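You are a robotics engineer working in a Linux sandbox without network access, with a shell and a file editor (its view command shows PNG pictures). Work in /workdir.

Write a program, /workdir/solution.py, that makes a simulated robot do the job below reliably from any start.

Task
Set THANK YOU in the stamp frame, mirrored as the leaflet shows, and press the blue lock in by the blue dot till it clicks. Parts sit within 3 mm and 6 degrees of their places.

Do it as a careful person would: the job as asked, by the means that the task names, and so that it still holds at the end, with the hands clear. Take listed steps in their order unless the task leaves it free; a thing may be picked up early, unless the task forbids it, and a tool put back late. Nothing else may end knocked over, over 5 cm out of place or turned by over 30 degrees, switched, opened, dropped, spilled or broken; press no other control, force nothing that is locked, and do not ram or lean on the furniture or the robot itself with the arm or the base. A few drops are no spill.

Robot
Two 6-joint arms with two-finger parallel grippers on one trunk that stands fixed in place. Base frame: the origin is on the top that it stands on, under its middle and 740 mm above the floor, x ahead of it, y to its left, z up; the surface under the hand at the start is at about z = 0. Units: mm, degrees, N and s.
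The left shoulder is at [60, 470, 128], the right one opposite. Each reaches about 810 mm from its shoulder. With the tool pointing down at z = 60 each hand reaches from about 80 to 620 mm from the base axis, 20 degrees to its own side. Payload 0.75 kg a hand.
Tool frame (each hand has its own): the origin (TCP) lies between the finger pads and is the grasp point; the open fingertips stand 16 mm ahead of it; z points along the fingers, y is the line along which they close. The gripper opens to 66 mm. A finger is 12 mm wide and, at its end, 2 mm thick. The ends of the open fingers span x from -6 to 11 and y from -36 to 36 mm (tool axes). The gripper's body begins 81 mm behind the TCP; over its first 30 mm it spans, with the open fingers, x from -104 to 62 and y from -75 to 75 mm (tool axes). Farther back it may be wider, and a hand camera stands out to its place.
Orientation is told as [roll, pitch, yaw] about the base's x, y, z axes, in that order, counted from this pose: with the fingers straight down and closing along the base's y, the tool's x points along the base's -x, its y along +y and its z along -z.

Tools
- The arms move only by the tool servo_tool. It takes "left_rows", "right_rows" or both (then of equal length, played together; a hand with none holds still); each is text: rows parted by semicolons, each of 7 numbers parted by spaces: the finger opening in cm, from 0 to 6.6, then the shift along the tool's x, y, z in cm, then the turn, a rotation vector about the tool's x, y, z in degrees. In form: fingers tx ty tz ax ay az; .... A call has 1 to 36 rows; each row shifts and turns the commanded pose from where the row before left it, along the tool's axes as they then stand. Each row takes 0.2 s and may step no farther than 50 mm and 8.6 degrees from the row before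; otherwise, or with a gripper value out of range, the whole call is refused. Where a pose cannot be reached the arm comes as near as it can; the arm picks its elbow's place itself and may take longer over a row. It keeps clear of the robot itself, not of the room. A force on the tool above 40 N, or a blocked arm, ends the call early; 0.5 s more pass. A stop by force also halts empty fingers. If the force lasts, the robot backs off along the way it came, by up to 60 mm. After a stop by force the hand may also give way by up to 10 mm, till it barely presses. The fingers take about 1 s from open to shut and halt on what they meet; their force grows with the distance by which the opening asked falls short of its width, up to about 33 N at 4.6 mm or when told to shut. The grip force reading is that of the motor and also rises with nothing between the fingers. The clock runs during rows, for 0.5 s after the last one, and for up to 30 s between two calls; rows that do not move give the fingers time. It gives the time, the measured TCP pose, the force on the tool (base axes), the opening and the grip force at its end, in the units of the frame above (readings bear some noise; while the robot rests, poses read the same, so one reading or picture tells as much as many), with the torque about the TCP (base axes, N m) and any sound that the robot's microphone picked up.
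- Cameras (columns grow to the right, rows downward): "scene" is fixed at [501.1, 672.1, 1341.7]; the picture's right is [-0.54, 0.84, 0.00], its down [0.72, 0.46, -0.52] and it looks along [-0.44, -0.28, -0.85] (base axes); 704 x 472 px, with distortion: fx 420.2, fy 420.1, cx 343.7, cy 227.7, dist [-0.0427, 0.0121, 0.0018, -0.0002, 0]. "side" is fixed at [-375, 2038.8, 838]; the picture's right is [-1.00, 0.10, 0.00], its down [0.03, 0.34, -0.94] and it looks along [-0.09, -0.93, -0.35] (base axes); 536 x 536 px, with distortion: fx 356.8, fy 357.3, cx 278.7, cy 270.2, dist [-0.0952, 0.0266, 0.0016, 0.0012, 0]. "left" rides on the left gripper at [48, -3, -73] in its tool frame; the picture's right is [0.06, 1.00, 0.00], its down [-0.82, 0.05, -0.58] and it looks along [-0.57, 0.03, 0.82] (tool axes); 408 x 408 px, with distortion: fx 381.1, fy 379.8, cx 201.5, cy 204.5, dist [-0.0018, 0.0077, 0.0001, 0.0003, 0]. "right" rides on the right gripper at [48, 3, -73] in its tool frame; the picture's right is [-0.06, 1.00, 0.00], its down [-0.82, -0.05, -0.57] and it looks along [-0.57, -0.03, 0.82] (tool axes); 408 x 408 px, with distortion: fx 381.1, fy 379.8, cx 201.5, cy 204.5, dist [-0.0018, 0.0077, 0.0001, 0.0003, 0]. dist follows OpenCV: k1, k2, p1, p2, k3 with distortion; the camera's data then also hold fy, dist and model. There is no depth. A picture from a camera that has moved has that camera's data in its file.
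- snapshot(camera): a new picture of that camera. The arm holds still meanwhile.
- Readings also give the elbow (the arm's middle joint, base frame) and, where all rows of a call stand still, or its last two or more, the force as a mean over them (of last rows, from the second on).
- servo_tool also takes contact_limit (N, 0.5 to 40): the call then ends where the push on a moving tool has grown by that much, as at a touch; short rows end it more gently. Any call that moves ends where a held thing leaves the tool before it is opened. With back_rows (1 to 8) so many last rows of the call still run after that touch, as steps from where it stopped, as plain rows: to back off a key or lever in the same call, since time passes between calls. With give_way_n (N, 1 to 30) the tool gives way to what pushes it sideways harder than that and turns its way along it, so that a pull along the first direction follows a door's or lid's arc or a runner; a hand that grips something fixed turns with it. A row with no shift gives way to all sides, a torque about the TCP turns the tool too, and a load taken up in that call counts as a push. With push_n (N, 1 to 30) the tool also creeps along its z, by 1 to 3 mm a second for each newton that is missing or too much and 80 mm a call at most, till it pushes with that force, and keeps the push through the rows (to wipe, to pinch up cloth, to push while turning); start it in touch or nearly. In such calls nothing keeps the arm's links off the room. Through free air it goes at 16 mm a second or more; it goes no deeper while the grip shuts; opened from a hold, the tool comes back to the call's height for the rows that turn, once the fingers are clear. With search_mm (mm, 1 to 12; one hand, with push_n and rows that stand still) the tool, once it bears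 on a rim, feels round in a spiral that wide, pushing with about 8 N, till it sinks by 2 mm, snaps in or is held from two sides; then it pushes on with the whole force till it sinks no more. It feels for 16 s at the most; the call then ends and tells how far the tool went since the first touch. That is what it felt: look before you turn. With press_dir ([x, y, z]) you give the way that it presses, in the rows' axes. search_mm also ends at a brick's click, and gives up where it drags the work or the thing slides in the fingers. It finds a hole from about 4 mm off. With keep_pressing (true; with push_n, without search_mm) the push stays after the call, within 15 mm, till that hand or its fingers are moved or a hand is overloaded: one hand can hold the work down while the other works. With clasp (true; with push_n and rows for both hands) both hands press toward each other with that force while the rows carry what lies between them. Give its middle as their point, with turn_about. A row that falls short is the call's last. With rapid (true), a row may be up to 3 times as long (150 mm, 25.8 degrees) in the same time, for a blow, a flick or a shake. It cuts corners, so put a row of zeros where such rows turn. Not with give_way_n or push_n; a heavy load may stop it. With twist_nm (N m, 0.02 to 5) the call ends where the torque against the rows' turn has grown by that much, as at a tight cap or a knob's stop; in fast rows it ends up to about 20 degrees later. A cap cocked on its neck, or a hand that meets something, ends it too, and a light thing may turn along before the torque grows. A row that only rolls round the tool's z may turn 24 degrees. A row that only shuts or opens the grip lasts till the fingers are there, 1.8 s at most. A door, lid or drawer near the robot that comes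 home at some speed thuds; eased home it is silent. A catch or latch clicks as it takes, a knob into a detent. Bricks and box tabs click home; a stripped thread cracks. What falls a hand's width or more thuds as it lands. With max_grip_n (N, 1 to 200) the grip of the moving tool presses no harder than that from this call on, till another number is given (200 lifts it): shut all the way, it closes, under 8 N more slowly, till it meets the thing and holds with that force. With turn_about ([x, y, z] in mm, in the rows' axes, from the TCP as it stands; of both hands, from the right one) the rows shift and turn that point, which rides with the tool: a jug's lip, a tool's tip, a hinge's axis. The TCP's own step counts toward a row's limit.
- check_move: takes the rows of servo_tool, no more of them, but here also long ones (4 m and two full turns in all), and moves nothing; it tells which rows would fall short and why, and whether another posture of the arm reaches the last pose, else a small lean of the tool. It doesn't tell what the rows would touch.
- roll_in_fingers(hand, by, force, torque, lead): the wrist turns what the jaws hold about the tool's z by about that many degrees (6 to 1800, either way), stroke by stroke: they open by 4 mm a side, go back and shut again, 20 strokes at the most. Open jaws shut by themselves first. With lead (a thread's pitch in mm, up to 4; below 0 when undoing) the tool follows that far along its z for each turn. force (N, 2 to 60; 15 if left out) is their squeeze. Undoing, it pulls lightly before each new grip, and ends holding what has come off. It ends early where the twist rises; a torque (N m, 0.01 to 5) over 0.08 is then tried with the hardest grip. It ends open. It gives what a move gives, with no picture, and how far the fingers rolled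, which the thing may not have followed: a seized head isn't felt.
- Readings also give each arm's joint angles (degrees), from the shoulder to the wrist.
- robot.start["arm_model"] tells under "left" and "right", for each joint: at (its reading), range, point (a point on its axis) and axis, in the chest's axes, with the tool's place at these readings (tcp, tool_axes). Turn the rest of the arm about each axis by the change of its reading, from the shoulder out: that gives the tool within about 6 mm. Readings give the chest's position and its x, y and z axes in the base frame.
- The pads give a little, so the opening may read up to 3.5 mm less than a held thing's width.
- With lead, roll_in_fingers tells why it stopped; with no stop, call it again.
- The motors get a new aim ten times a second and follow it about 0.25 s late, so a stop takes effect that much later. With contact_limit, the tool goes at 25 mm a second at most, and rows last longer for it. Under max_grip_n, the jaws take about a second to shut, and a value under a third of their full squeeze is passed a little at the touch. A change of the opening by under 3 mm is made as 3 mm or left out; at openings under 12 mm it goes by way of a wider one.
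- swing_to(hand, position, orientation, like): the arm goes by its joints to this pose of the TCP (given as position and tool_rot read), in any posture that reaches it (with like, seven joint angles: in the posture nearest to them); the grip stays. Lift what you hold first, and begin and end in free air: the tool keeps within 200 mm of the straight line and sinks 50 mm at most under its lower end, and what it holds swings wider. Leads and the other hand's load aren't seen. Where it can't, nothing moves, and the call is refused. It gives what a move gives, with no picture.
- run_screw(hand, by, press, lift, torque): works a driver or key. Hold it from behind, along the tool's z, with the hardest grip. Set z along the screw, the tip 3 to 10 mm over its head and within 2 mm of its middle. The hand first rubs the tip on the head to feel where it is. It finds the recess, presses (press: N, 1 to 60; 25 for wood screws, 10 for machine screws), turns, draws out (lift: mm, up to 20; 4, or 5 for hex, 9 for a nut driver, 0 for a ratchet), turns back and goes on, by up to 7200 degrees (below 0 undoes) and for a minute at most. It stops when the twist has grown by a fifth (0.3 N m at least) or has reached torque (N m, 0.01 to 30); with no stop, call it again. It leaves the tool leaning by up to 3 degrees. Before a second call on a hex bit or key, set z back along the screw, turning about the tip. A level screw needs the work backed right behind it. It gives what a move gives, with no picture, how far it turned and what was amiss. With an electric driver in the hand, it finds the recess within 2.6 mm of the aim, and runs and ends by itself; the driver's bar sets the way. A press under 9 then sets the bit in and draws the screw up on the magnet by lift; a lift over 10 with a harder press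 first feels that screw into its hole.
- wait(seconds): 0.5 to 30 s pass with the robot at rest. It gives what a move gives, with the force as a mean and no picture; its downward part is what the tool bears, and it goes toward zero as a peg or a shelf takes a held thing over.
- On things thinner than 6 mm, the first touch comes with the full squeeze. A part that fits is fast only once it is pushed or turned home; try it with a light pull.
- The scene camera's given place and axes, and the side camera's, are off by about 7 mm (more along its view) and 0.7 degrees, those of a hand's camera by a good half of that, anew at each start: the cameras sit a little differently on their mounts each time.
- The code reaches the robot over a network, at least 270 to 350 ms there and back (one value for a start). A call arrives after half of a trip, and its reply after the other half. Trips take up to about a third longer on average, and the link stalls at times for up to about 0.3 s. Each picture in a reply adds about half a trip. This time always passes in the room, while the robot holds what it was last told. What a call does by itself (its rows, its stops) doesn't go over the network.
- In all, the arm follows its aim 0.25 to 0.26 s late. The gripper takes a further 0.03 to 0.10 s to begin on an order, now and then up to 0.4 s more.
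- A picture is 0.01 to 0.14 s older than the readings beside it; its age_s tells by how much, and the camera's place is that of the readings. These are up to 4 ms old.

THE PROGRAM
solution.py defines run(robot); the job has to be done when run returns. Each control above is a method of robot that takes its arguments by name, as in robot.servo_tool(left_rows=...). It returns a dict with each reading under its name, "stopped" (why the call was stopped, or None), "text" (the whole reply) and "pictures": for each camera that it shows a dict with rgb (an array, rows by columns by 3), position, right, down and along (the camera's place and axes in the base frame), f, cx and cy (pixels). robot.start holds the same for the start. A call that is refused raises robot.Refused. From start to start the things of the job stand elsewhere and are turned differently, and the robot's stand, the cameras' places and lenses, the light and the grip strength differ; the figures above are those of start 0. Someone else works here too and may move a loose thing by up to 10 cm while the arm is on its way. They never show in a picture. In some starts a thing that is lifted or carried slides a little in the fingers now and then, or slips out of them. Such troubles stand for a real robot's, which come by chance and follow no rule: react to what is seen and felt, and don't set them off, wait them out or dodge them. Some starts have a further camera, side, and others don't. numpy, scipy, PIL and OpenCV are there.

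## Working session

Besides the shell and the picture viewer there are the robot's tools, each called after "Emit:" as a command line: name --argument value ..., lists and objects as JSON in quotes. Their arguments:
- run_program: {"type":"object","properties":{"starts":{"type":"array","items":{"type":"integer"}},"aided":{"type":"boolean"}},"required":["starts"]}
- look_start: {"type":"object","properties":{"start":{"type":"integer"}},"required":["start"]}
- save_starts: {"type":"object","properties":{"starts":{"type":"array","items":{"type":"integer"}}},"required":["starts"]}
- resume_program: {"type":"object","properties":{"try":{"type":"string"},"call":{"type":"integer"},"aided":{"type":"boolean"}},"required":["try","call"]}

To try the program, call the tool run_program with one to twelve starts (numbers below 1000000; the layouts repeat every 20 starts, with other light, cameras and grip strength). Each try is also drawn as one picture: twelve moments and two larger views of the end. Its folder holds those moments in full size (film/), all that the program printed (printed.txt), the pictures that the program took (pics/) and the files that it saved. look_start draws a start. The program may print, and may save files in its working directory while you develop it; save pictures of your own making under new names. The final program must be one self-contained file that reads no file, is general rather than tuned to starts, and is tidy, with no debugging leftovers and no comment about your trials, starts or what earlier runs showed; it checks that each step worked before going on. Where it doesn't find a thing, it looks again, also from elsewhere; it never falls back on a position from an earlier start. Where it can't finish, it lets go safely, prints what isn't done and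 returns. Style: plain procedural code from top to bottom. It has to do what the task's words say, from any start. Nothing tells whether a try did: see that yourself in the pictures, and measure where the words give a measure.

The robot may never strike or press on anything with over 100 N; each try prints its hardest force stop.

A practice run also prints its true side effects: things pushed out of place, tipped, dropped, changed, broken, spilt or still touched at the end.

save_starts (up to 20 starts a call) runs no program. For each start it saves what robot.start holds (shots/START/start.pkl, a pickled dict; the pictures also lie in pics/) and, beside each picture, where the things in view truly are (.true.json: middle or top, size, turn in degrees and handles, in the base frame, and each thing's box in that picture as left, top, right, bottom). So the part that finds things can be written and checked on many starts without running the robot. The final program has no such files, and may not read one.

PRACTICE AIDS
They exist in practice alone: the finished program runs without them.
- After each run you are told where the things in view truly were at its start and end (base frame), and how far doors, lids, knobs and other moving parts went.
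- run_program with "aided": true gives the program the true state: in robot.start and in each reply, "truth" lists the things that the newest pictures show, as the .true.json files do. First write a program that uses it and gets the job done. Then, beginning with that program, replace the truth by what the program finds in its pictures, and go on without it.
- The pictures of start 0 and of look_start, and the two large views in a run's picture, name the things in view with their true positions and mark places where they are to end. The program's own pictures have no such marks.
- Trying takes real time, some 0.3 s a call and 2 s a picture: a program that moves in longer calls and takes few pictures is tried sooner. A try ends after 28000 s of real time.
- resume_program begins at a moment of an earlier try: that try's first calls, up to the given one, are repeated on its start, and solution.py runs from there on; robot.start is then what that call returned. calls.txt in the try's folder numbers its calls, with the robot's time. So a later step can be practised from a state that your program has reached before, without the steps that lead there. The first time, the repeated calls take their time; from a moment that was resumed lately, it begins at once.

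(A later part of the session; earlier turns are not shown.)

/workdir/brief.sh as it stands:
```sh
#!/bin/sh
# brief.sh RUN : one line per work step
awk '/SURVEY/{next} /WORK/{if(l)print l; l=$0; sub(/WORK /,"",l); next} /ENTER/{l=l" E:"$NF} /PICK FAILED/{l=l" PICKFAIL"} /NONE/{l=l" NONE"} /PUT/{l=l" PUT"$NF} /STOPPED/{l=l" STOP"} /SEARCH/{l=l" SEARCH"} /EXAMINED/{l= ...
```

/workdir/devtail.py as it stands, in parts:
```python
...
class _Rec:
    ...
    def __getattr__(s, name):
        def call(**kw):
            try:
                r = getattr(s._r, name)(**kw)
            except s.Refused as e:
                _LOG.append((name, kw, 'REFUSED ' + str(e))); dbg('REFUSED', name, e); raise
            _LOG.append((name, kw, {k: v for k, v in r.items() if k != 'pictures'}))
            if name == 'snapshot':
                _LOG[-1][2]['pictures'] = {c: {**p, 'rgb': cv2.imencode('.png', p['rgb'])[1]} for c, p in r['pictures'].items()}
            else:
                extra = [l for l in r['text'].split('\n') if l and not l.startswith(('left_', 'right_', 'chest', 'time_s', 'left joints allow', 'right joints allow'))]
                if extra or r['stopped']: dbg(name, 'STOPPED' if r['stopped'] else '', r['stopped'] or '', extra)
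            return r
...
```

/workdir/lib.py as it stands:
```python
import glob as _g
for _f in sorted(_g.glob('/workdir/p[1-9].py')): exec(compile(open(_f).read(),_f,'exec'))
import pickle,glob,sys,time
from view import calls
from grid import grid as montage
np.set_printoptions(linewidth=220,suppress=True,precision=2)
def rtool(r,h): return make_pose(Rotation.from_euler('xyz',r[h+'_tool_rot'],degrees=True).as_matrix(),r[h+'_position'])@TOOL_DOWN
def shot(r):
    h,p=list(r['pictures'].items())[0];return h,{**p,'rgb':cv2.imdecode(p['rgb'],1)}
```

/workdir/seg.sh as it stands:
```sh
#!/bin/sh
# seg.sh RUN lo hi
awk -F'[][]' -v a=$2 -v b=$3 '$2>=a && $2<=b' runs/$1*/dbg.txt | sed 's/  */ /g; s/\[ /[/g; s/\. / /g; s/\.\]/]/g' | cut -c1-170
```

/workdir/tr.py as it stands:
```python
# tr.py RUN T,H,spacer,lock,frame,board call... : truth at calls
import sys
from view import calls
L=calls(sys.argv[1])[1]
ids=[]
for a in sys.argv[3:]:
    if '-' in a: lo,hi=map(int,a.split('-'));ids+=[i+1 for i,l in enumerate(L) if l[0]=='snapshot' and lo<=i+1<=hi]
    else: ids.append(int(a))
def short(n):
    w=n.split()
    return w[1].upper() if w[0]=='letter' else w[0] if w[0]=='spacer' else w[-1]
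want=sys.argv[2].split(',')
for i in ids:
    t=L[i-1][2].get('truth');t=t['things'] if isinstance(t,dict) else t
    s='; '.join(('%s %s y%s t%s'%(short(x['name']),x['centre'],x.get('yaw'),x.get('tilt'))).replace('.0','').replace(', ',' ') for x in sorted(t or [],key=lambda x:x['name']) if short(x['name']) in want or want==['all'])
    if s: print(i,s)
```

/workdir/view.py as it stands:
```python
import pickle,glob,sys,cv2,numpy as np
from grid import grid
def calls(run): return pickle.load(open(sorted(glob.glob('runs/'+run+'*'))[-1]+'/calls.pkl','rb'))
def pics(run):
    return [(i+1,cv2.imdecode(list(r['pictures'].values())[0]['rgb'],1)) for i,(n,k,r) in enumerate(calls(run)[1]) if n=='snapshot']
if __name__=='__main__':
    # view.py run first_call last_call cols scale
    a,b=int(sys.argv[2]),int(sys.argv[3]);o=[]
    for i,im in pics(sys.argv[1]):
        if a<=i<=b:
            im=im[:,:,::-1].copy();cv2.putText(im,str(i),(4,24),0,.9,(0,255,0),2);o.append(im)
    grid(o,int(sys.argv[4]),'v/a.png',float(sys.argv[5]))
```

```bash
cd /workdir
for s in 54 58 63; do echo == $s; ./brief.sh 017_start$s | cut -c1-150; done
```

```text
== 54
[65] T 0 T[405.3 101.5 28.1] ln0 s0.71 t=157 E:True c1
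[86] H 0 H[471.9 -160.5 28.3] ln0 s0.65 t=196 E:True c2
[106] A 0 A[368.5 -163.6 28.5] ln0 s0.64 t=234 E:True c3
[123] N 0 N[331.4 234.4 28.1] ln0 s0.77 t=266 E:True c4
[142] K 0 None t=308 EXAM PUT1.0 c4
[164] K 1 None t=358 EXAM PUT1.0 c4
[184] K 2 None t=400 STOP EXAM PUT1.0 c4
[209] K 3 None t=454 SEARCH
[277] K 4 None t=609 EXAM PUT1.0 c4
[300] K 5 None t=669 EXAM PUT1.0 c4
[321] K 6 None t=708 SEARCH
[390] K 7 None t=865 STOP EXAM PUT1.0 c4
[413] K 8 None t=913 EXAM PUT1.0 c4
[436] K 9 None t=964 SEARCH
[500] K 10 None t=1109 EXAM PUT1.0 c4
[521] K 11 None t=1150 EXAM PUT1.0 c4
[545] K 12 None t=1208 EXAM PUT1.0 c4
[568] K 13 None t=1261 SEARCH
[634] K 14 None t=1418 EXAM PUT1.0 c4
[656] K 15 None t=1470 EXAM PUT1.0 c4
[676] K 16 None t=1510 STOP STOP STOP EXAM PUT1.0 c4
[706] K 17 None t=1574 SEARCH
[770] K 18 K[384.1 86.9 21.5] ln0 s0.55 t=1725 PUT0.0 c4
[789] K 19 K[402.9 269.2 27. ] ln0 s0.67 t=1769 PICKFAIL
[797] K 20 K[402.2 268.4 27.2] ln0 s0.74 t=1787 PICKFAIL
[804] K 21 K[402.3 268.3 27. ] ln0 s0.61 t=1804 PICKFAIL
[811] K 22 K[402.5 268.4 27.4] ln0 s0.62 t=1816 PICKFAIL
[821] K 23 None t=1837 SEARCH
== 58
[65] T 0 T[365.2 303.1 28.6] ln0 s0.84 t=152 E:True c1
[82] H 0 H[470.2 203.2 27.9] ln0 s0.68 t=185 E:True c2
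[101] A 0 A[403.1 125.3 28.4] ln0 s0.79 t=221 E:True c3
[120] N 0 None t=259 EXAM PUT1.0 c3
[141] N 1 None t=299 EXAM PUT1.0 c3
[160] N 2 None t=332 EXAM PUT1.0 c3
[179] N 3 None t=368 SEARCH
[246] N 4 None t=517 EXAM PUT1.0 c3
[268] N 5 None t=562 EXAM PUT1.0 c3
[287] N 6 None t=596 EXAM PUT1.0 c3
[306] N 7 None t=630 SEARCH
[373] N 8 N[405.6 271.5 23.1] ln0 s0.81 t=780 PUT0.0 c3
[389] N 9 N[324.3 272.2 28.6] ln0 s0.54 t=817 E:True c4
[410] K 0 K[253.4 -128.8 28.4] ln0 s0.65 t=860 E:True c5
[430] spacer 0 spacer[457.1 130.9 26.3] ln0 s0.86 t=898 E:True c5
[450] spacer 1 spacer[281.9 40.2 37.8] ln0 s0.69 t=945
[452] Y 0 Y[438.9 76.1 28.2] ln0 s0.71 t=949 E:True c7
[471] O 0 O[443.6 -150.5 28.4] ln0 s0.71 t=986 E:True c8
[489] U 0 U[419.2 15.4 28.1] ln0 s0.56 t=1024 E:True c9
[508] lock 0 lock[469.8 16.8 19.6] ln0 s0.89 t=1061 PUT0.0 c9
[526] lock 1 lock[246.7 212.6 28. ] ln0 s0.66 t=1103 E:True c9
[559] lock 2 lock[285.7 123.4 38.3] ln0 s0.71 t=1166 PRESS
[571] lock 3 lock[285.7 123.6 38.3] ln0 s0.71 t=1190 PUT2.0 c9
[587] lock 4 lock[467.4 271.2 26.5] ln0 s0.75 t=1222 PUT1.0 c9
[604] lock 5 lock[466.6 253.5 25.9] ln0 s0.43 t=1258 PUT0.0 c9
[621] lock 6 lock[430. 95.8 27.1] ln0 s0.44 t=1295 E:True c9
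[647] lock 7 lock[285.4 122.9 38.3] ln0 s0.78 t=1341 PRESS snap']
== 63
[65] T 0 T[473.7 85.5 28.3] ln0 s0.74 t=152 E:True c1
[84] H 0 H[430.6 -22.3 28.6] ln0 s0.75 t=189 E:True c2
[102] A 0 None t=224 EXAM
[107] A 1 A[360.4 332.7 13.2] ln0 s0.74 t=237 PUT0.0 c2
[124] A 2 A[467.2 250.1 29.7] ln0 s0.62 t=277 E:True c3
[141] N 0 N[231.5 7. 28.6] ln0 s0.72 t=314 E:True c4
[159] K 0 K[344.7 -35.9 30.1] ln0 s0.69 t=353 E:True c5
[176] spacer 0 spacer[399.5 -72. 27. ] ln0 s0.76 t=387 E:True c5
[194] spacer 1 spacer[283.6 36.4 37.9] ln0 s0.71 t=426
[196] Y 0 Y[410.4 -186.5 28.4] ln0 s0.63 t=431 E:True c7
[214] O 0 O[369.6 33.5 28.2] ln1 s0.76 t=464 E:True c8
[238] U 0 U[355.7 245.8 29. ] ln0 s0.74 t=510 E:True c9
[256] lock 0 lock[387.9 83.7 20. ] ln0 s0.75 t=539 PUT0.0 c9
[276] lock 1 lock[405. 269.4 28.3] ln0 s0.68 t=584 E:True c9
[350] lock 2 lock[281.4 116.1 38.5] ln0 s0.89 t=700 E:False PUT0.0 c9
[428] lock 3 lock[430.9 55.1 27.3] ln1 s0.89 t=831 PUT0.0 c8
[448] U 1 U[282.9 79.8 40.4] ln0 s0.50 t=880
[450] U 2 U[282.9 79.8 40.4] ln0 s0.50 t=884
[452] U 3 None t=887 EXAM
[454] U 4 None t=892 EXAM PICKFAIL
[467] O 1 O[283.3 57.5 39.9] ln0 s0.50 t=932
[469] O 2 None t=935 EXAM
[471] O 3 None t=938 EXAM
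[473] O 4 None t=943 SEARCH
[475] O 5 O[282. 72.1 44.5] ln39 s0.68 t=946 PICKFAIL
[482] Y 1 Y[286. 42.2 40.7] ln0 s0.58 t=958 NONE NONE PUT0.0 c6
[502] Y 2 Y[286. 42.2 40.7] ln0 s0.58 t=999 E:True c7
[517] O 6 O[466. 257.6 30.6] ln0 s0.75 t=1027 E:True c8
[536] U 5 U[327.3 103.5 26. ] ln0 s0.69 t=1066 PUT0.0 c8
[553] U 6 U[429.2 244.9 29.1] ln0 s0.61 t=1103 E:True c9
[570] lock 4 lock[466.2 112.1 24.4] ln0 s0.64 t=1138 E:True c9
[598] lock 5 lock[284.9 98.7 38.7] ln0 s0.90 t=1182 PRESS
[611] lock 6 lock[285.2 98.5 38.4] ln0 s0.90 t=1207 PUT1.0 c9
[628] lock 7 lock[271.9 225.8 20.7] ln1 s0.69 t=1242 PUT0.0 c9
[645] lock 8 lock[451.9 249.3 28.7] ln0 s0.61 t=1279 E:False HANGS HANGS PUT0.4 c8
[689] U 7 None t=1359 PICKFAIL
[692] U 8 U[285.1 80. 44.8] ln35 s0.67 t=1369 NONE PUT1.0 c8
[708] U 9 U[449.8 247.8 28.6] ln0 s0.74 t=1405 PUT0.0 c8
[728] U 10 U[474.5 108.9 29.7] ln0 s0.72 t=1444 E:True c8
[747] U 11 U[286. 83.8 41.1] ln0 s0.57 t=1480
[749] lock 9 lock[292.1 176.2 20.3] ln0 s0.81 t=1484 PUT0.0 c9
[771] lock 10 lock[429.6 247.2 28.3] ln0 s0.60 t=1533 E:True c9
[804] lock 11 lock[284.6 97.4 38.7] ln0 s0.67 t=1592 PRESS snap']
```

```bash
cd /workdir && ./seg.sh 017_start58 120 162 | grep -v "glide\|travel"; python tr.py 017_start58 N 120-179; python rep.py 017_start58 121-128 140-147
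```

```text
[120] RELEASED count 3 
[120] WORK N 0 None t=259
[126] EXAMINED unread[180.9 59.8 10.6] ln0 s0.71 -> unread[182.6 60.2 12.2] ln0 s0.74
[126] grasp unread[182.6 60.2 12.2] ln0 s0.74 left ax1 tilt 0 c0.0 dinf s18.2 off [0 -2]
[128] grasp unread[182.1 60.5 11.6] ln0 s0.64 left ax1 tilt 0 c-1.0 dinf s18.2 off [0 -2]
[130] frame True [-0.6 -0 1.3 -0 ]
[132] fingers 0 -> 27.0
[134] grip 0.63 change [0.2 0.1 -0.2 0 0.2 -0 ] at [-1.4 0.1 -2.2] w 27.0
[136] grip 0.65 change [-0 0 0.1 0 -0 -0 ] at [-1.5 0.1 -2.2] w 27.0
[136] PUT [466 274 22] turns 1.0
[139] fingers 41 -> 41.0
[141] RELEASED count 3 
[141] WORK N 1 None t=299
[147] EXAMINED unread[465.2 275.5 22.7] ln1 s0.65 -> unread[465.5 275.6 23.4] ln0 s0.70
[147] grasp unread[465.5 275.6 23.4] ln0 s0.70 left ax1 tilt 8 c-0.2 dinf s18.4 off [0 -2]
[149] grasp unread[465.2 275.1 23.2] ln0 s0.74 left ax1 tilt 7 c-1.0 dinf s18.4 off [0 -2]
[153] fingers 0 -> 27.0
[155] grip 0.77 change [-0.8 -0 0.7 0 -5.9 -0.1] at [-1.6 -0 0.1] w 27.0
[155] PUT [466 254 23] turns 1.0
[158] fingers 41 -> 41.0
[160] RELEASED count 3 
[160] WORK N 2 None t=332
120 N [178 59 11] y-176 t90
122 N [178 59 11] y-176 t90
124 N [178 59 11] y-176 t90
126 N [178 59 11] y-176 t90
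128 N [178 59 11] y-176 t90
130 N [178 59 11] y-176 t90
134 N [178 60 80] y88 t90
136 N [464 267 79] y-105 t91
141 N [466 267 23] y-106 t90
143 N [466 267 23] y-106 t90
145 N [466 267 23] y-106 t90
147 N [466 267 23] y-106 t90
149 N [466 267 23] y-106 t90
151 N [466 267 23] y-106 t90
155 N [465 267 83] y-123 t90
160 N [465 246 23] y-105 t90
162 N [465 246 23] y-105 t90
164 N [465 246 23] y-105 t90
166 N [465 246 23] y-105 t90
168 N [465 246 23] y-105 t90
170 N [465 246 23] y-105 t90
174 N [463 246 84] y-91 t90
179 N [465 266 23] y-105 t90
```

View /workdir/v/a.png

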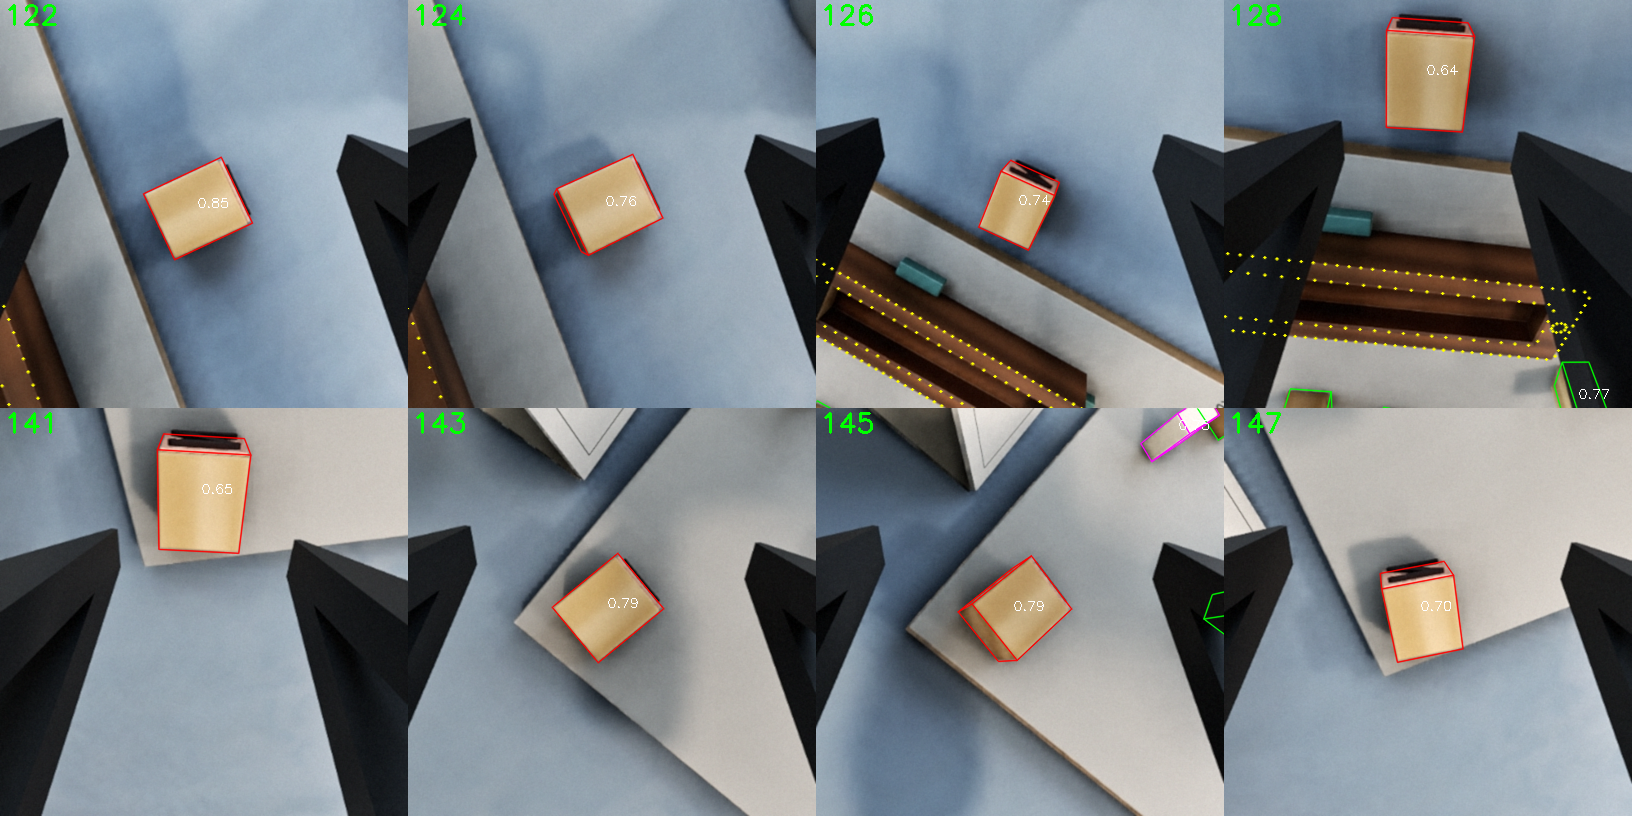

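```bash
cd /workdir && grep -n -B3 -A3 STOPPED runs/017_start54/dbg.txt | sed 's/  */ /g' | cut -c1-220 | head -60; ./seg.sh 017_start54 789 823
```

```text
171-[185] travel left [ -39. 19. 98. -41. 45. -101.] err [ 0.2 0.4 -0.5 0. 0.5 0.4] tcp [394. 84. 100.]
172-[187] travel left [ 0. -15. 105. 0. 90. 0.] err [ 0.3 0.3 -0.3 -0.1 0.1 0.3] tcp [342. 471. 234.]
173-[188] travel right [ 59. 53. 34. 8. 69. 138.] err [ 0.1 0.6 -0.9 -0.1 0.5 0.1] tcp [380. 105. 90.]
174:[190] servo_tool STOPPED stopped in row 4 (right hand): the force on the tool passed its limit at 40 N (the readings are from after the stop); the commanded pose is now the measured one ['stops so far: 1, the hardest
175-[191] swing_to ['stops so far: 1, the hardest at 40 N']
176-[191] swing right err [ 0.1 3.2 -0.1 -0.1 0.3 0.1]
177-[192] servo_tool ['stops so far: 1, the hardest at 40 N']
--
452-[391] travel right [ 54. 46. 52. 24. 56. 127.] err [ 0.1 0. -0.2 -0.5 0.5 0.3] tcp [388. 89. 91.]
453-[393] servo_tool ['stops so far: 1, the hardest at 40 N']
454-[393] travel right [ 58. 53. 35. 8. 69. 138.] err [ 0.1 -0.1 0.3 -0.2 -0.2 0. ] tcp [381. 102. 91.]
455:[395] servo_tool STOPPED stopped in row 3 (right hand): the force on the tool passed its limit at 40 N (the readings are from after the stop); the commanded pose is now the measured one ['stops so far: 2, the hardest
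456-[396] swing_to ['stops so far: 2, the hardest at 40 N']
457-[396] swing right err [ 0. 3. 0.2 -0.2 0.1 0.1]
458-[397] servo_tool ['stops so far: 2, the hardest at 40 N']
--
872-[681] swing right err [ 0. 3.1 -0.3 -0.1 0.3 0. ]
873-[682] servo_tool ['stops so far: 2, the hardest at 40 N']
874-[682] travel right [ 63. 55. 32. -6. 65. 164.] err [-0.1 0.2 -0.3 0.2 0.1 -0.2] tcp [380. 124. 91.]
875:[684] servo_tool STOPPED stopped in row 3 (right hand): the force on the tool passed its limit at 40 N (the readings are from after the stop); the commanded pose is now the measured one ['stops so far: 3, the hardest
876:[685] swing_to STOPPED stopped (right hand): the force on the tool passed its limit at 40 N (the readings are from after the stop); the commanded pose is now the measured one ['stops so far: 4, the hardest at 40 N', 
877-[685] swing right err [-0. 3.2 -0.4 -0.1 0.5 -0.1]
878:[686] servo_tool STOPPED stopped in row 3 (right hand): the force on the tool passed its limit at 40 N (the readings are from after the stop); the commanded pose is now the measured one ['stops so far: 5, the hardest
879-[687] swing_to ['stops so far: 5, the hardest at 40 N']
880-[687] swing right err [0. 3.1 0.1 0.1 0.1 0. ]
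881-[688] servo_tool ['stops so far: 5, the hardest at 40 N']
[789] servo_tool ['stops so far: 5, the hardest at 40 N']
[789] glide [463 320 74] miss [-1.1 -1 -9.4 -0.5 1.6 0.3] F [-25 1 0]
[789] WORK K 19 K[402.9 269.2 27 ] ln0 s0.67 t=1769
[789] grasp K[402.9 269.2 27 ] ln0 s0.67 left ax1 tilt 0 c0.1 d0.1 s6.0 off [2.5 4 ]
[790] servo_tool ['stops so far: 5, the hardest at 40 N']
[790] glide [475 329 76] miss [-1.6 -0.9 -10.1 -0.6 1.3 0 ] F [-27 1 1]
[791] servo_tool ['stops so far: 5, the hardest at 40 N']
[791] travel left [-29 12 102 -3 65 -69] err [0.4 1.9 -0.4 -1.2 0.3 0.6] tcp [405 266 79]
[792] grasp K[402.4 268.5 26.8] ln0 s0.75 left ax1 tilt 0 c-0.9 d0.1 s6.0 off [2.5 4 ]
[793] servo_tool ['stops so far: 5, the hardest at 40 N']
[793] glide [404 270 48] miss [-3 -2.7 -8.1 -0 1.7 -0.4] F [1 -1 6]
[795] servo_tool ['stops so far: 5, the hardest at 40 N']
[795] glide [404 270 31] miss [-1.7 0.2 -8.1 -0.1 1.6 0.4] F [2 -2 7]
[796] servo_tool ['stops so far: 5, the hardest at 40 N']
[796] glide [404 271 71] miss [-0.4 0.8 -5.6 -0.1 0.9 0.7] F [-1 -0 -9]
[797] PICK FAILED
[797] WORK K 20 K[402.2 268.4 27.2] ln0 s0.74 t=1787
[797] grasp K[402.2 268.4 27.2] ln0 s0.74 left ax1 tilt 0 c0.1 d0.1 s6.0 off [-2.5 4 ]
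[798] servo_tool ['stops so far: 5, the hardest at 40 N']
[798] travel left [-30 12 102 -4 65 112] err [0.5 0.8 -0.2 -0.8 0.2 0.7] tcp [401 262 87]
[799] grasp K[402.5 268.3 27.4] ln0 s0.64 left ax1 tilt 0 c-0.9 d0.1 s6.0 off [-2.5 4 ]
[800] servo_tool ['stops so far: 5, the hardest at 40 N']
[800] glide [404 270 49] miss [-2 -2.2 -6.9 -0.2 1.5 -0.1] F [4 -1 6]
[802] servo_tool ['stops so far: 5, the hardest at 40 N']
[802] glide [404 270 31] miss [-3.1 -3.1 -7.4 -0.2 1.6 -0.1] F [4 -1 5]
[803] servo_tool ['stops so far: 5, the hardest at 40 N']
[803] glide [402 267 70] miss [2.1 1 -5.6 -0.1 0.9 0.7] F [-2 -0 -10]
[804] frame True [0.3 1.9 0.3 0.2]
[804] PICK FAILED
[804] WORK K 21 K[402.3 268.3 27 ] ln0 s0.61 t=1804
[804] grasp K[402.3 268.3 27 ] ln0 s0.61 left ax1 tilt 0 c0.6 d0.1 s6.0 off [-2.5 4 ]
[805] servo_tool ['stops so far: 5, the hardest at 40 N']
[805] travel left [-30 12 102 -3 65 112] err [0.2 0.8 -0.2 -0.9 0.1 0.2] tcp [400 260 86]
[806] grasp K[402.7 268.4 27.4] ln0 s0.66 left ax1 tilt 0 c0.6 d0.1 s6.0 off [-2.5 4 ]
[807] servo_tool ['stops so far: 5, the hardest at 40 N']
[807] glide [405 270 49] miss [-2.4 -3.1 -7.5 -0 1.5 0.3] F [4 -3 6]
[809] servo_tool ['stops so far: 5, the hardest at 40 N']
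[809] glide [404 270 31] miss [-2.5 -1.6 -8 -0.1 1.5 0.5] F [4 -3 7]
[810] servo_tool ['stops so far: 5, the hardest at 40 N']
[810] glide [403 268 70] miss [0.6 0 -6.7 0 1.1 0.5] F [-2 0 -8]
[811] PICK FAILED
[811] WORK K 22 K[402.5 268.4 27.4] ln0 s0.62 t=1816
[811] grasp K[402.5 268.4 27.4] ln0 s0.62 left ax1 tilt 15 c1.4 d0.2 s6.1 off [5 4]
[812] servo_tool ['stops so far: 5, the hardest at 40 N']
[812] travel left [-38 10 106 13 61 -84] err [0.4 1 -0.5 -1.5 0 0.9] tcp [394 257 83]
[813] grasp K[402.5 268.3 27.1] ln0 s0.79 left ax1 tilt 15 c0.4 d0.2 s6.1 off [5 4]
[814] servo_tool ['stops so far: 5, the hardest at 40 N']
[814] glide [402 268 51] miss [-1.1 -0.8 -7.6 -0.2 1.6 0.5] F [2 -1 4]
[816] servo_tool ['stops so far: 5, the hardest at 40 N']
[816] glide [405 271 32] miss [-1.6 -1.3 -7.3 -0.2 1.6 0.5] F [3 -2 6]
[817] servo_tool ['stops so far: 5, the hardest at 40 N']
[817] glide [405 271 32] miss [-1.5 -1.6 -7.4 -0.6 1.3 0.6] F [12 -8 -5]
[818] servo_tool ['stops so far: 5, the hardest at 40 N']
[818] glide [405 271 32] miss [-4.5 -2.3 -5.5 -0.6 1.5 0.4] F [13 -10 -5]
[819] servo_tool ['stops so far: 5, the hardest at 40 N']
[819] glide [405 271 32] miss [-5.4 -3 -5.9 -0.7 1.5 0.2] F [10 -6 -5]
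[820] servo_tool ['stops so far: 5, the hardest at 40 N']
[820] glide [392 261 71] miss [-1.2 -3.3 -5.1 -0.7 1.7 0.2] F [-1 2 -10]
[821] PICK FAILED
[821] WORK K 23 None t=1837
[821] SEARCH K
[822] servo_tool ['stops so far: 5, the hardest at 40 N']
[822] travel left [-15 14 83 -35 96 -60] err [0.2 1.8 -1 -0.6 0.6 0.1] tcp [407 257 202]
```

```bash
cd /workdir && sed -i "s/'right joints allow'))\]/'right joints allow', 'stops so far'))]/" devtail.py && ./seg.sh 017_start54 700 792 | grep -v "stops so far.: 5, the hardest at 40 N.\]$" | grep "left\|glide\|PUT\|fing\|servo" | tail -42; python - <<'E'
from dlib import *
L=calls('017_start54')[1]
for i in (188,190,395,684,685,686):
    n,kw,r=L[i-1];print(i,n,r['right_position'],r['right_contact_force'],r['right_joint angles'],r['right_elbow'])
print(L[189][1]['right_rows'][:400])
E
```

```text
[766] servo_tool ['stops so far: 5, the hardest at 40 N']
[767] servo_tool ['stops so far: 5, the hardest at 40 N']
[767] travel left [17 19 73 -32 107 -52] err [-0.2 1.3 0.1 0.1 -0 -0.1] tcp [466 484 214]
[769] servo_tool ['stops so far: 5, the hardest at 40 N']
[769] travel left [19 -31 128 -23 110 -52] err [-0.4 0.7 -0 -0.3 0.1 -0.5] tcp [184 434 214]
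[770] grasp K[384.1 86.9 21.5] ln0 s0.55 left ax1 tilt 38 c0.5 dinf s6.9 off [2.5 2 ]
[771] servo_tool ['stops so far: 5, the hardest at 40 N']
[771] travel left [-30 18 102 -48 53 -83] err [0.2 0.8 -0.3 -1 0.8 0.2] tcp [397 135 86]
[772] grasp K[384 86.2 21.2] ln1 s0.62 left ax1 tilt 37 c-0.5 dinf s6.9 off [2.5 2 ]
[773] servo_tool ['stops so far: 5, the hardest at 40 N']
[773] glide [387 102 38] miss [-2.1 -2.3 -4.3 -0.7 1.3 0.2] F [-12 10 2]
[775] servo_tool ['stops so far: 5, the hardest at 40 N']
[775] glide [384 89 21] miss [-2.2 -2.8 -4.3 -0.5 1.5 0 ] F [-13 10 2]
[776] servo_tool ['stops so far: 5, the hardest at 40 N']
[776] glide [384 89 21] miss [-0.8 -1.7 -4.3 -0.2 0.8 0.1] F [14 -10 -6]
[777] servo_tool ['stops so far: 5, the hardest at 40 N']
[777] glide [384 89 21] miss [-1.5 -0.1 -4.1 0.1 0.9 0.4] F [9 -5 -7]
[778] servo_tool ['stops so far: 5, the hardest at 40 N']
[778] glide [384 89 21] miss [1.5 -2.8 -0.2 -0.4 -0.1 -0.1] F [-1 0 -8]
[779] servo_tool ['stops so far: 5, the hardest at 40 N']
[779] fingers 0 -> 26.8
[780] servo_tool ['stops so far: 5, the hardest at 40 N']
[780] glide [387 85 80] miss [-1.2 -1.8 -4.3 -0.2 1 -0 ] F [-2 1 -9]
[782] servo_tool ['stops so far: 5, the hardest at 40 N']
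[782] travel left [-10 33 82 -42 101 137] err [0.2 1.3 -0 -0.4 0.3 0.3] tcp [419 273 97]
[783] PUT [406 270 28] turns 0.0
[784] servo_tool ['stops so far: 5, the hardest at 40 N']
[784] glide [406 270 37] miss [-3 -0.8 -8 -0.2 1.5 -0.2] F [2 0 4]
[785] servo_tool ['stops so far: 5, the hardest at 40 N']
[785] glide [406 270 27] miss [-3.1 -1 0.4 -0.5 0.7 -0.4] F [15 -2 2]
[786] servo_tool ['stops so far: 5, the hardest at 40 N']
[786] fingers 41 -> 40.8
[787] servo_tool ['stops so far: 5, the hardest at 40 N']
[787] glide [454 312 74] miss [-1.2 -0.7 -9.6 -0.1 1.3 -0 ] F [-24 0 0]
[789] servo_tool ['stops so far: 5, the hardest at 40 N']
[789] glide [463 320 74] miss [-1.1 -1 -9.4 -0.5 1.6 0.3] F [-25 1 0]
[789] grasp K[402.9 269.2 27 ] ln0 s0.67 left ax1 tilt 0 c0.1 d0.1 s6.0 off [2.5 4 ]
[790] servo_tool ['stops so far: 5, the hardest at 40 N']
[790] glide [475 329 76] miss [-1.6 -0.9 -10.1 -0.6 1.3 0 ] F [-27 1 1]
[791] servo_tool ['stops so far: 5, the hardest at 40 N']
[791] travel left [-29 12 102 -3 65 -69] err [0.4 1.9 -0.4 -1.2 0.3 0.6] tcp [405 266 79]
[792] grasp K[402.4 268.5 26.8] ln0 s0.75 left ax1 tilt 0 c-0.9 d0.1 s6.0 off [2.5 4 ]
188 servo_tool [379.7, 105.2, 89.8] [-11.7, -19.6, -0.7] [58.7, 54.1, 0.0, 32.9, 8.0, 69.4, 138.2] [205.0, -232.9, 256.0]
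190 servo_tool [378.7, 106.5, 95.4] [-18.2, -28.9, -4.9] [58.2, 52.9, 0.0, 34.7, 10.4, 67.8, 136.3] [205.0, -236.0, 260.8]
395 servo_tool [378.9, 100.9, 95.7] [-18.4, -30.4, -5.6] [58.1, 51.0, 0.0, 38.2, 9.8, 66.3, 135.9] [202.9, -239.8, 271.0]
684 servo_tool [379.5, 122.8, 94.6] [-15.5, -32.5, -5.4] [62.9, 53.8, 0.0, 34.0, -4.6, 63.3, 163.1] [186.2, -222.9, 257.0]
685 swing_to [379.8, 122.2, 94.5] [-1.2, -4.3, -1.6] [62.9, 53.9, 0.0, 33.6, -4.8, 63.8, 163.1] [186.1, -223.1, 256.1]
686 servo_tool [380.4, 122.4, 108.7] [-16.6, -32.6, -6.0] [62.7, 52.0, 0.0, 35.1, -4.4, 62.6, 162.7] [185.0, -226.9, 265.9]
6.6000 0.8441 0.6259 -2.1010 -1.3371 1.5115 -0.3633;6.6000 -0.0923 -0.2686 0.0980 1.7261 2.2581 -0.7581;6.6000 -0.1642 -0.3206 -0.0087 2.3689 5.5719 -0.6862;6.6000 -0.4868 -0.0413 -0.3730 0.6941 6.0396 0.5857;6.6000 -1.0379 0.3385 -0.8421 -1.5198 5.5715 1.9531;6.6000 -0.7543 0.3400 -0.6159 -1.6127 2.2318 1.3885;6.6000 -0.2558 0.1264 -0.2068 -0.5780 0.5700 0.4538
```

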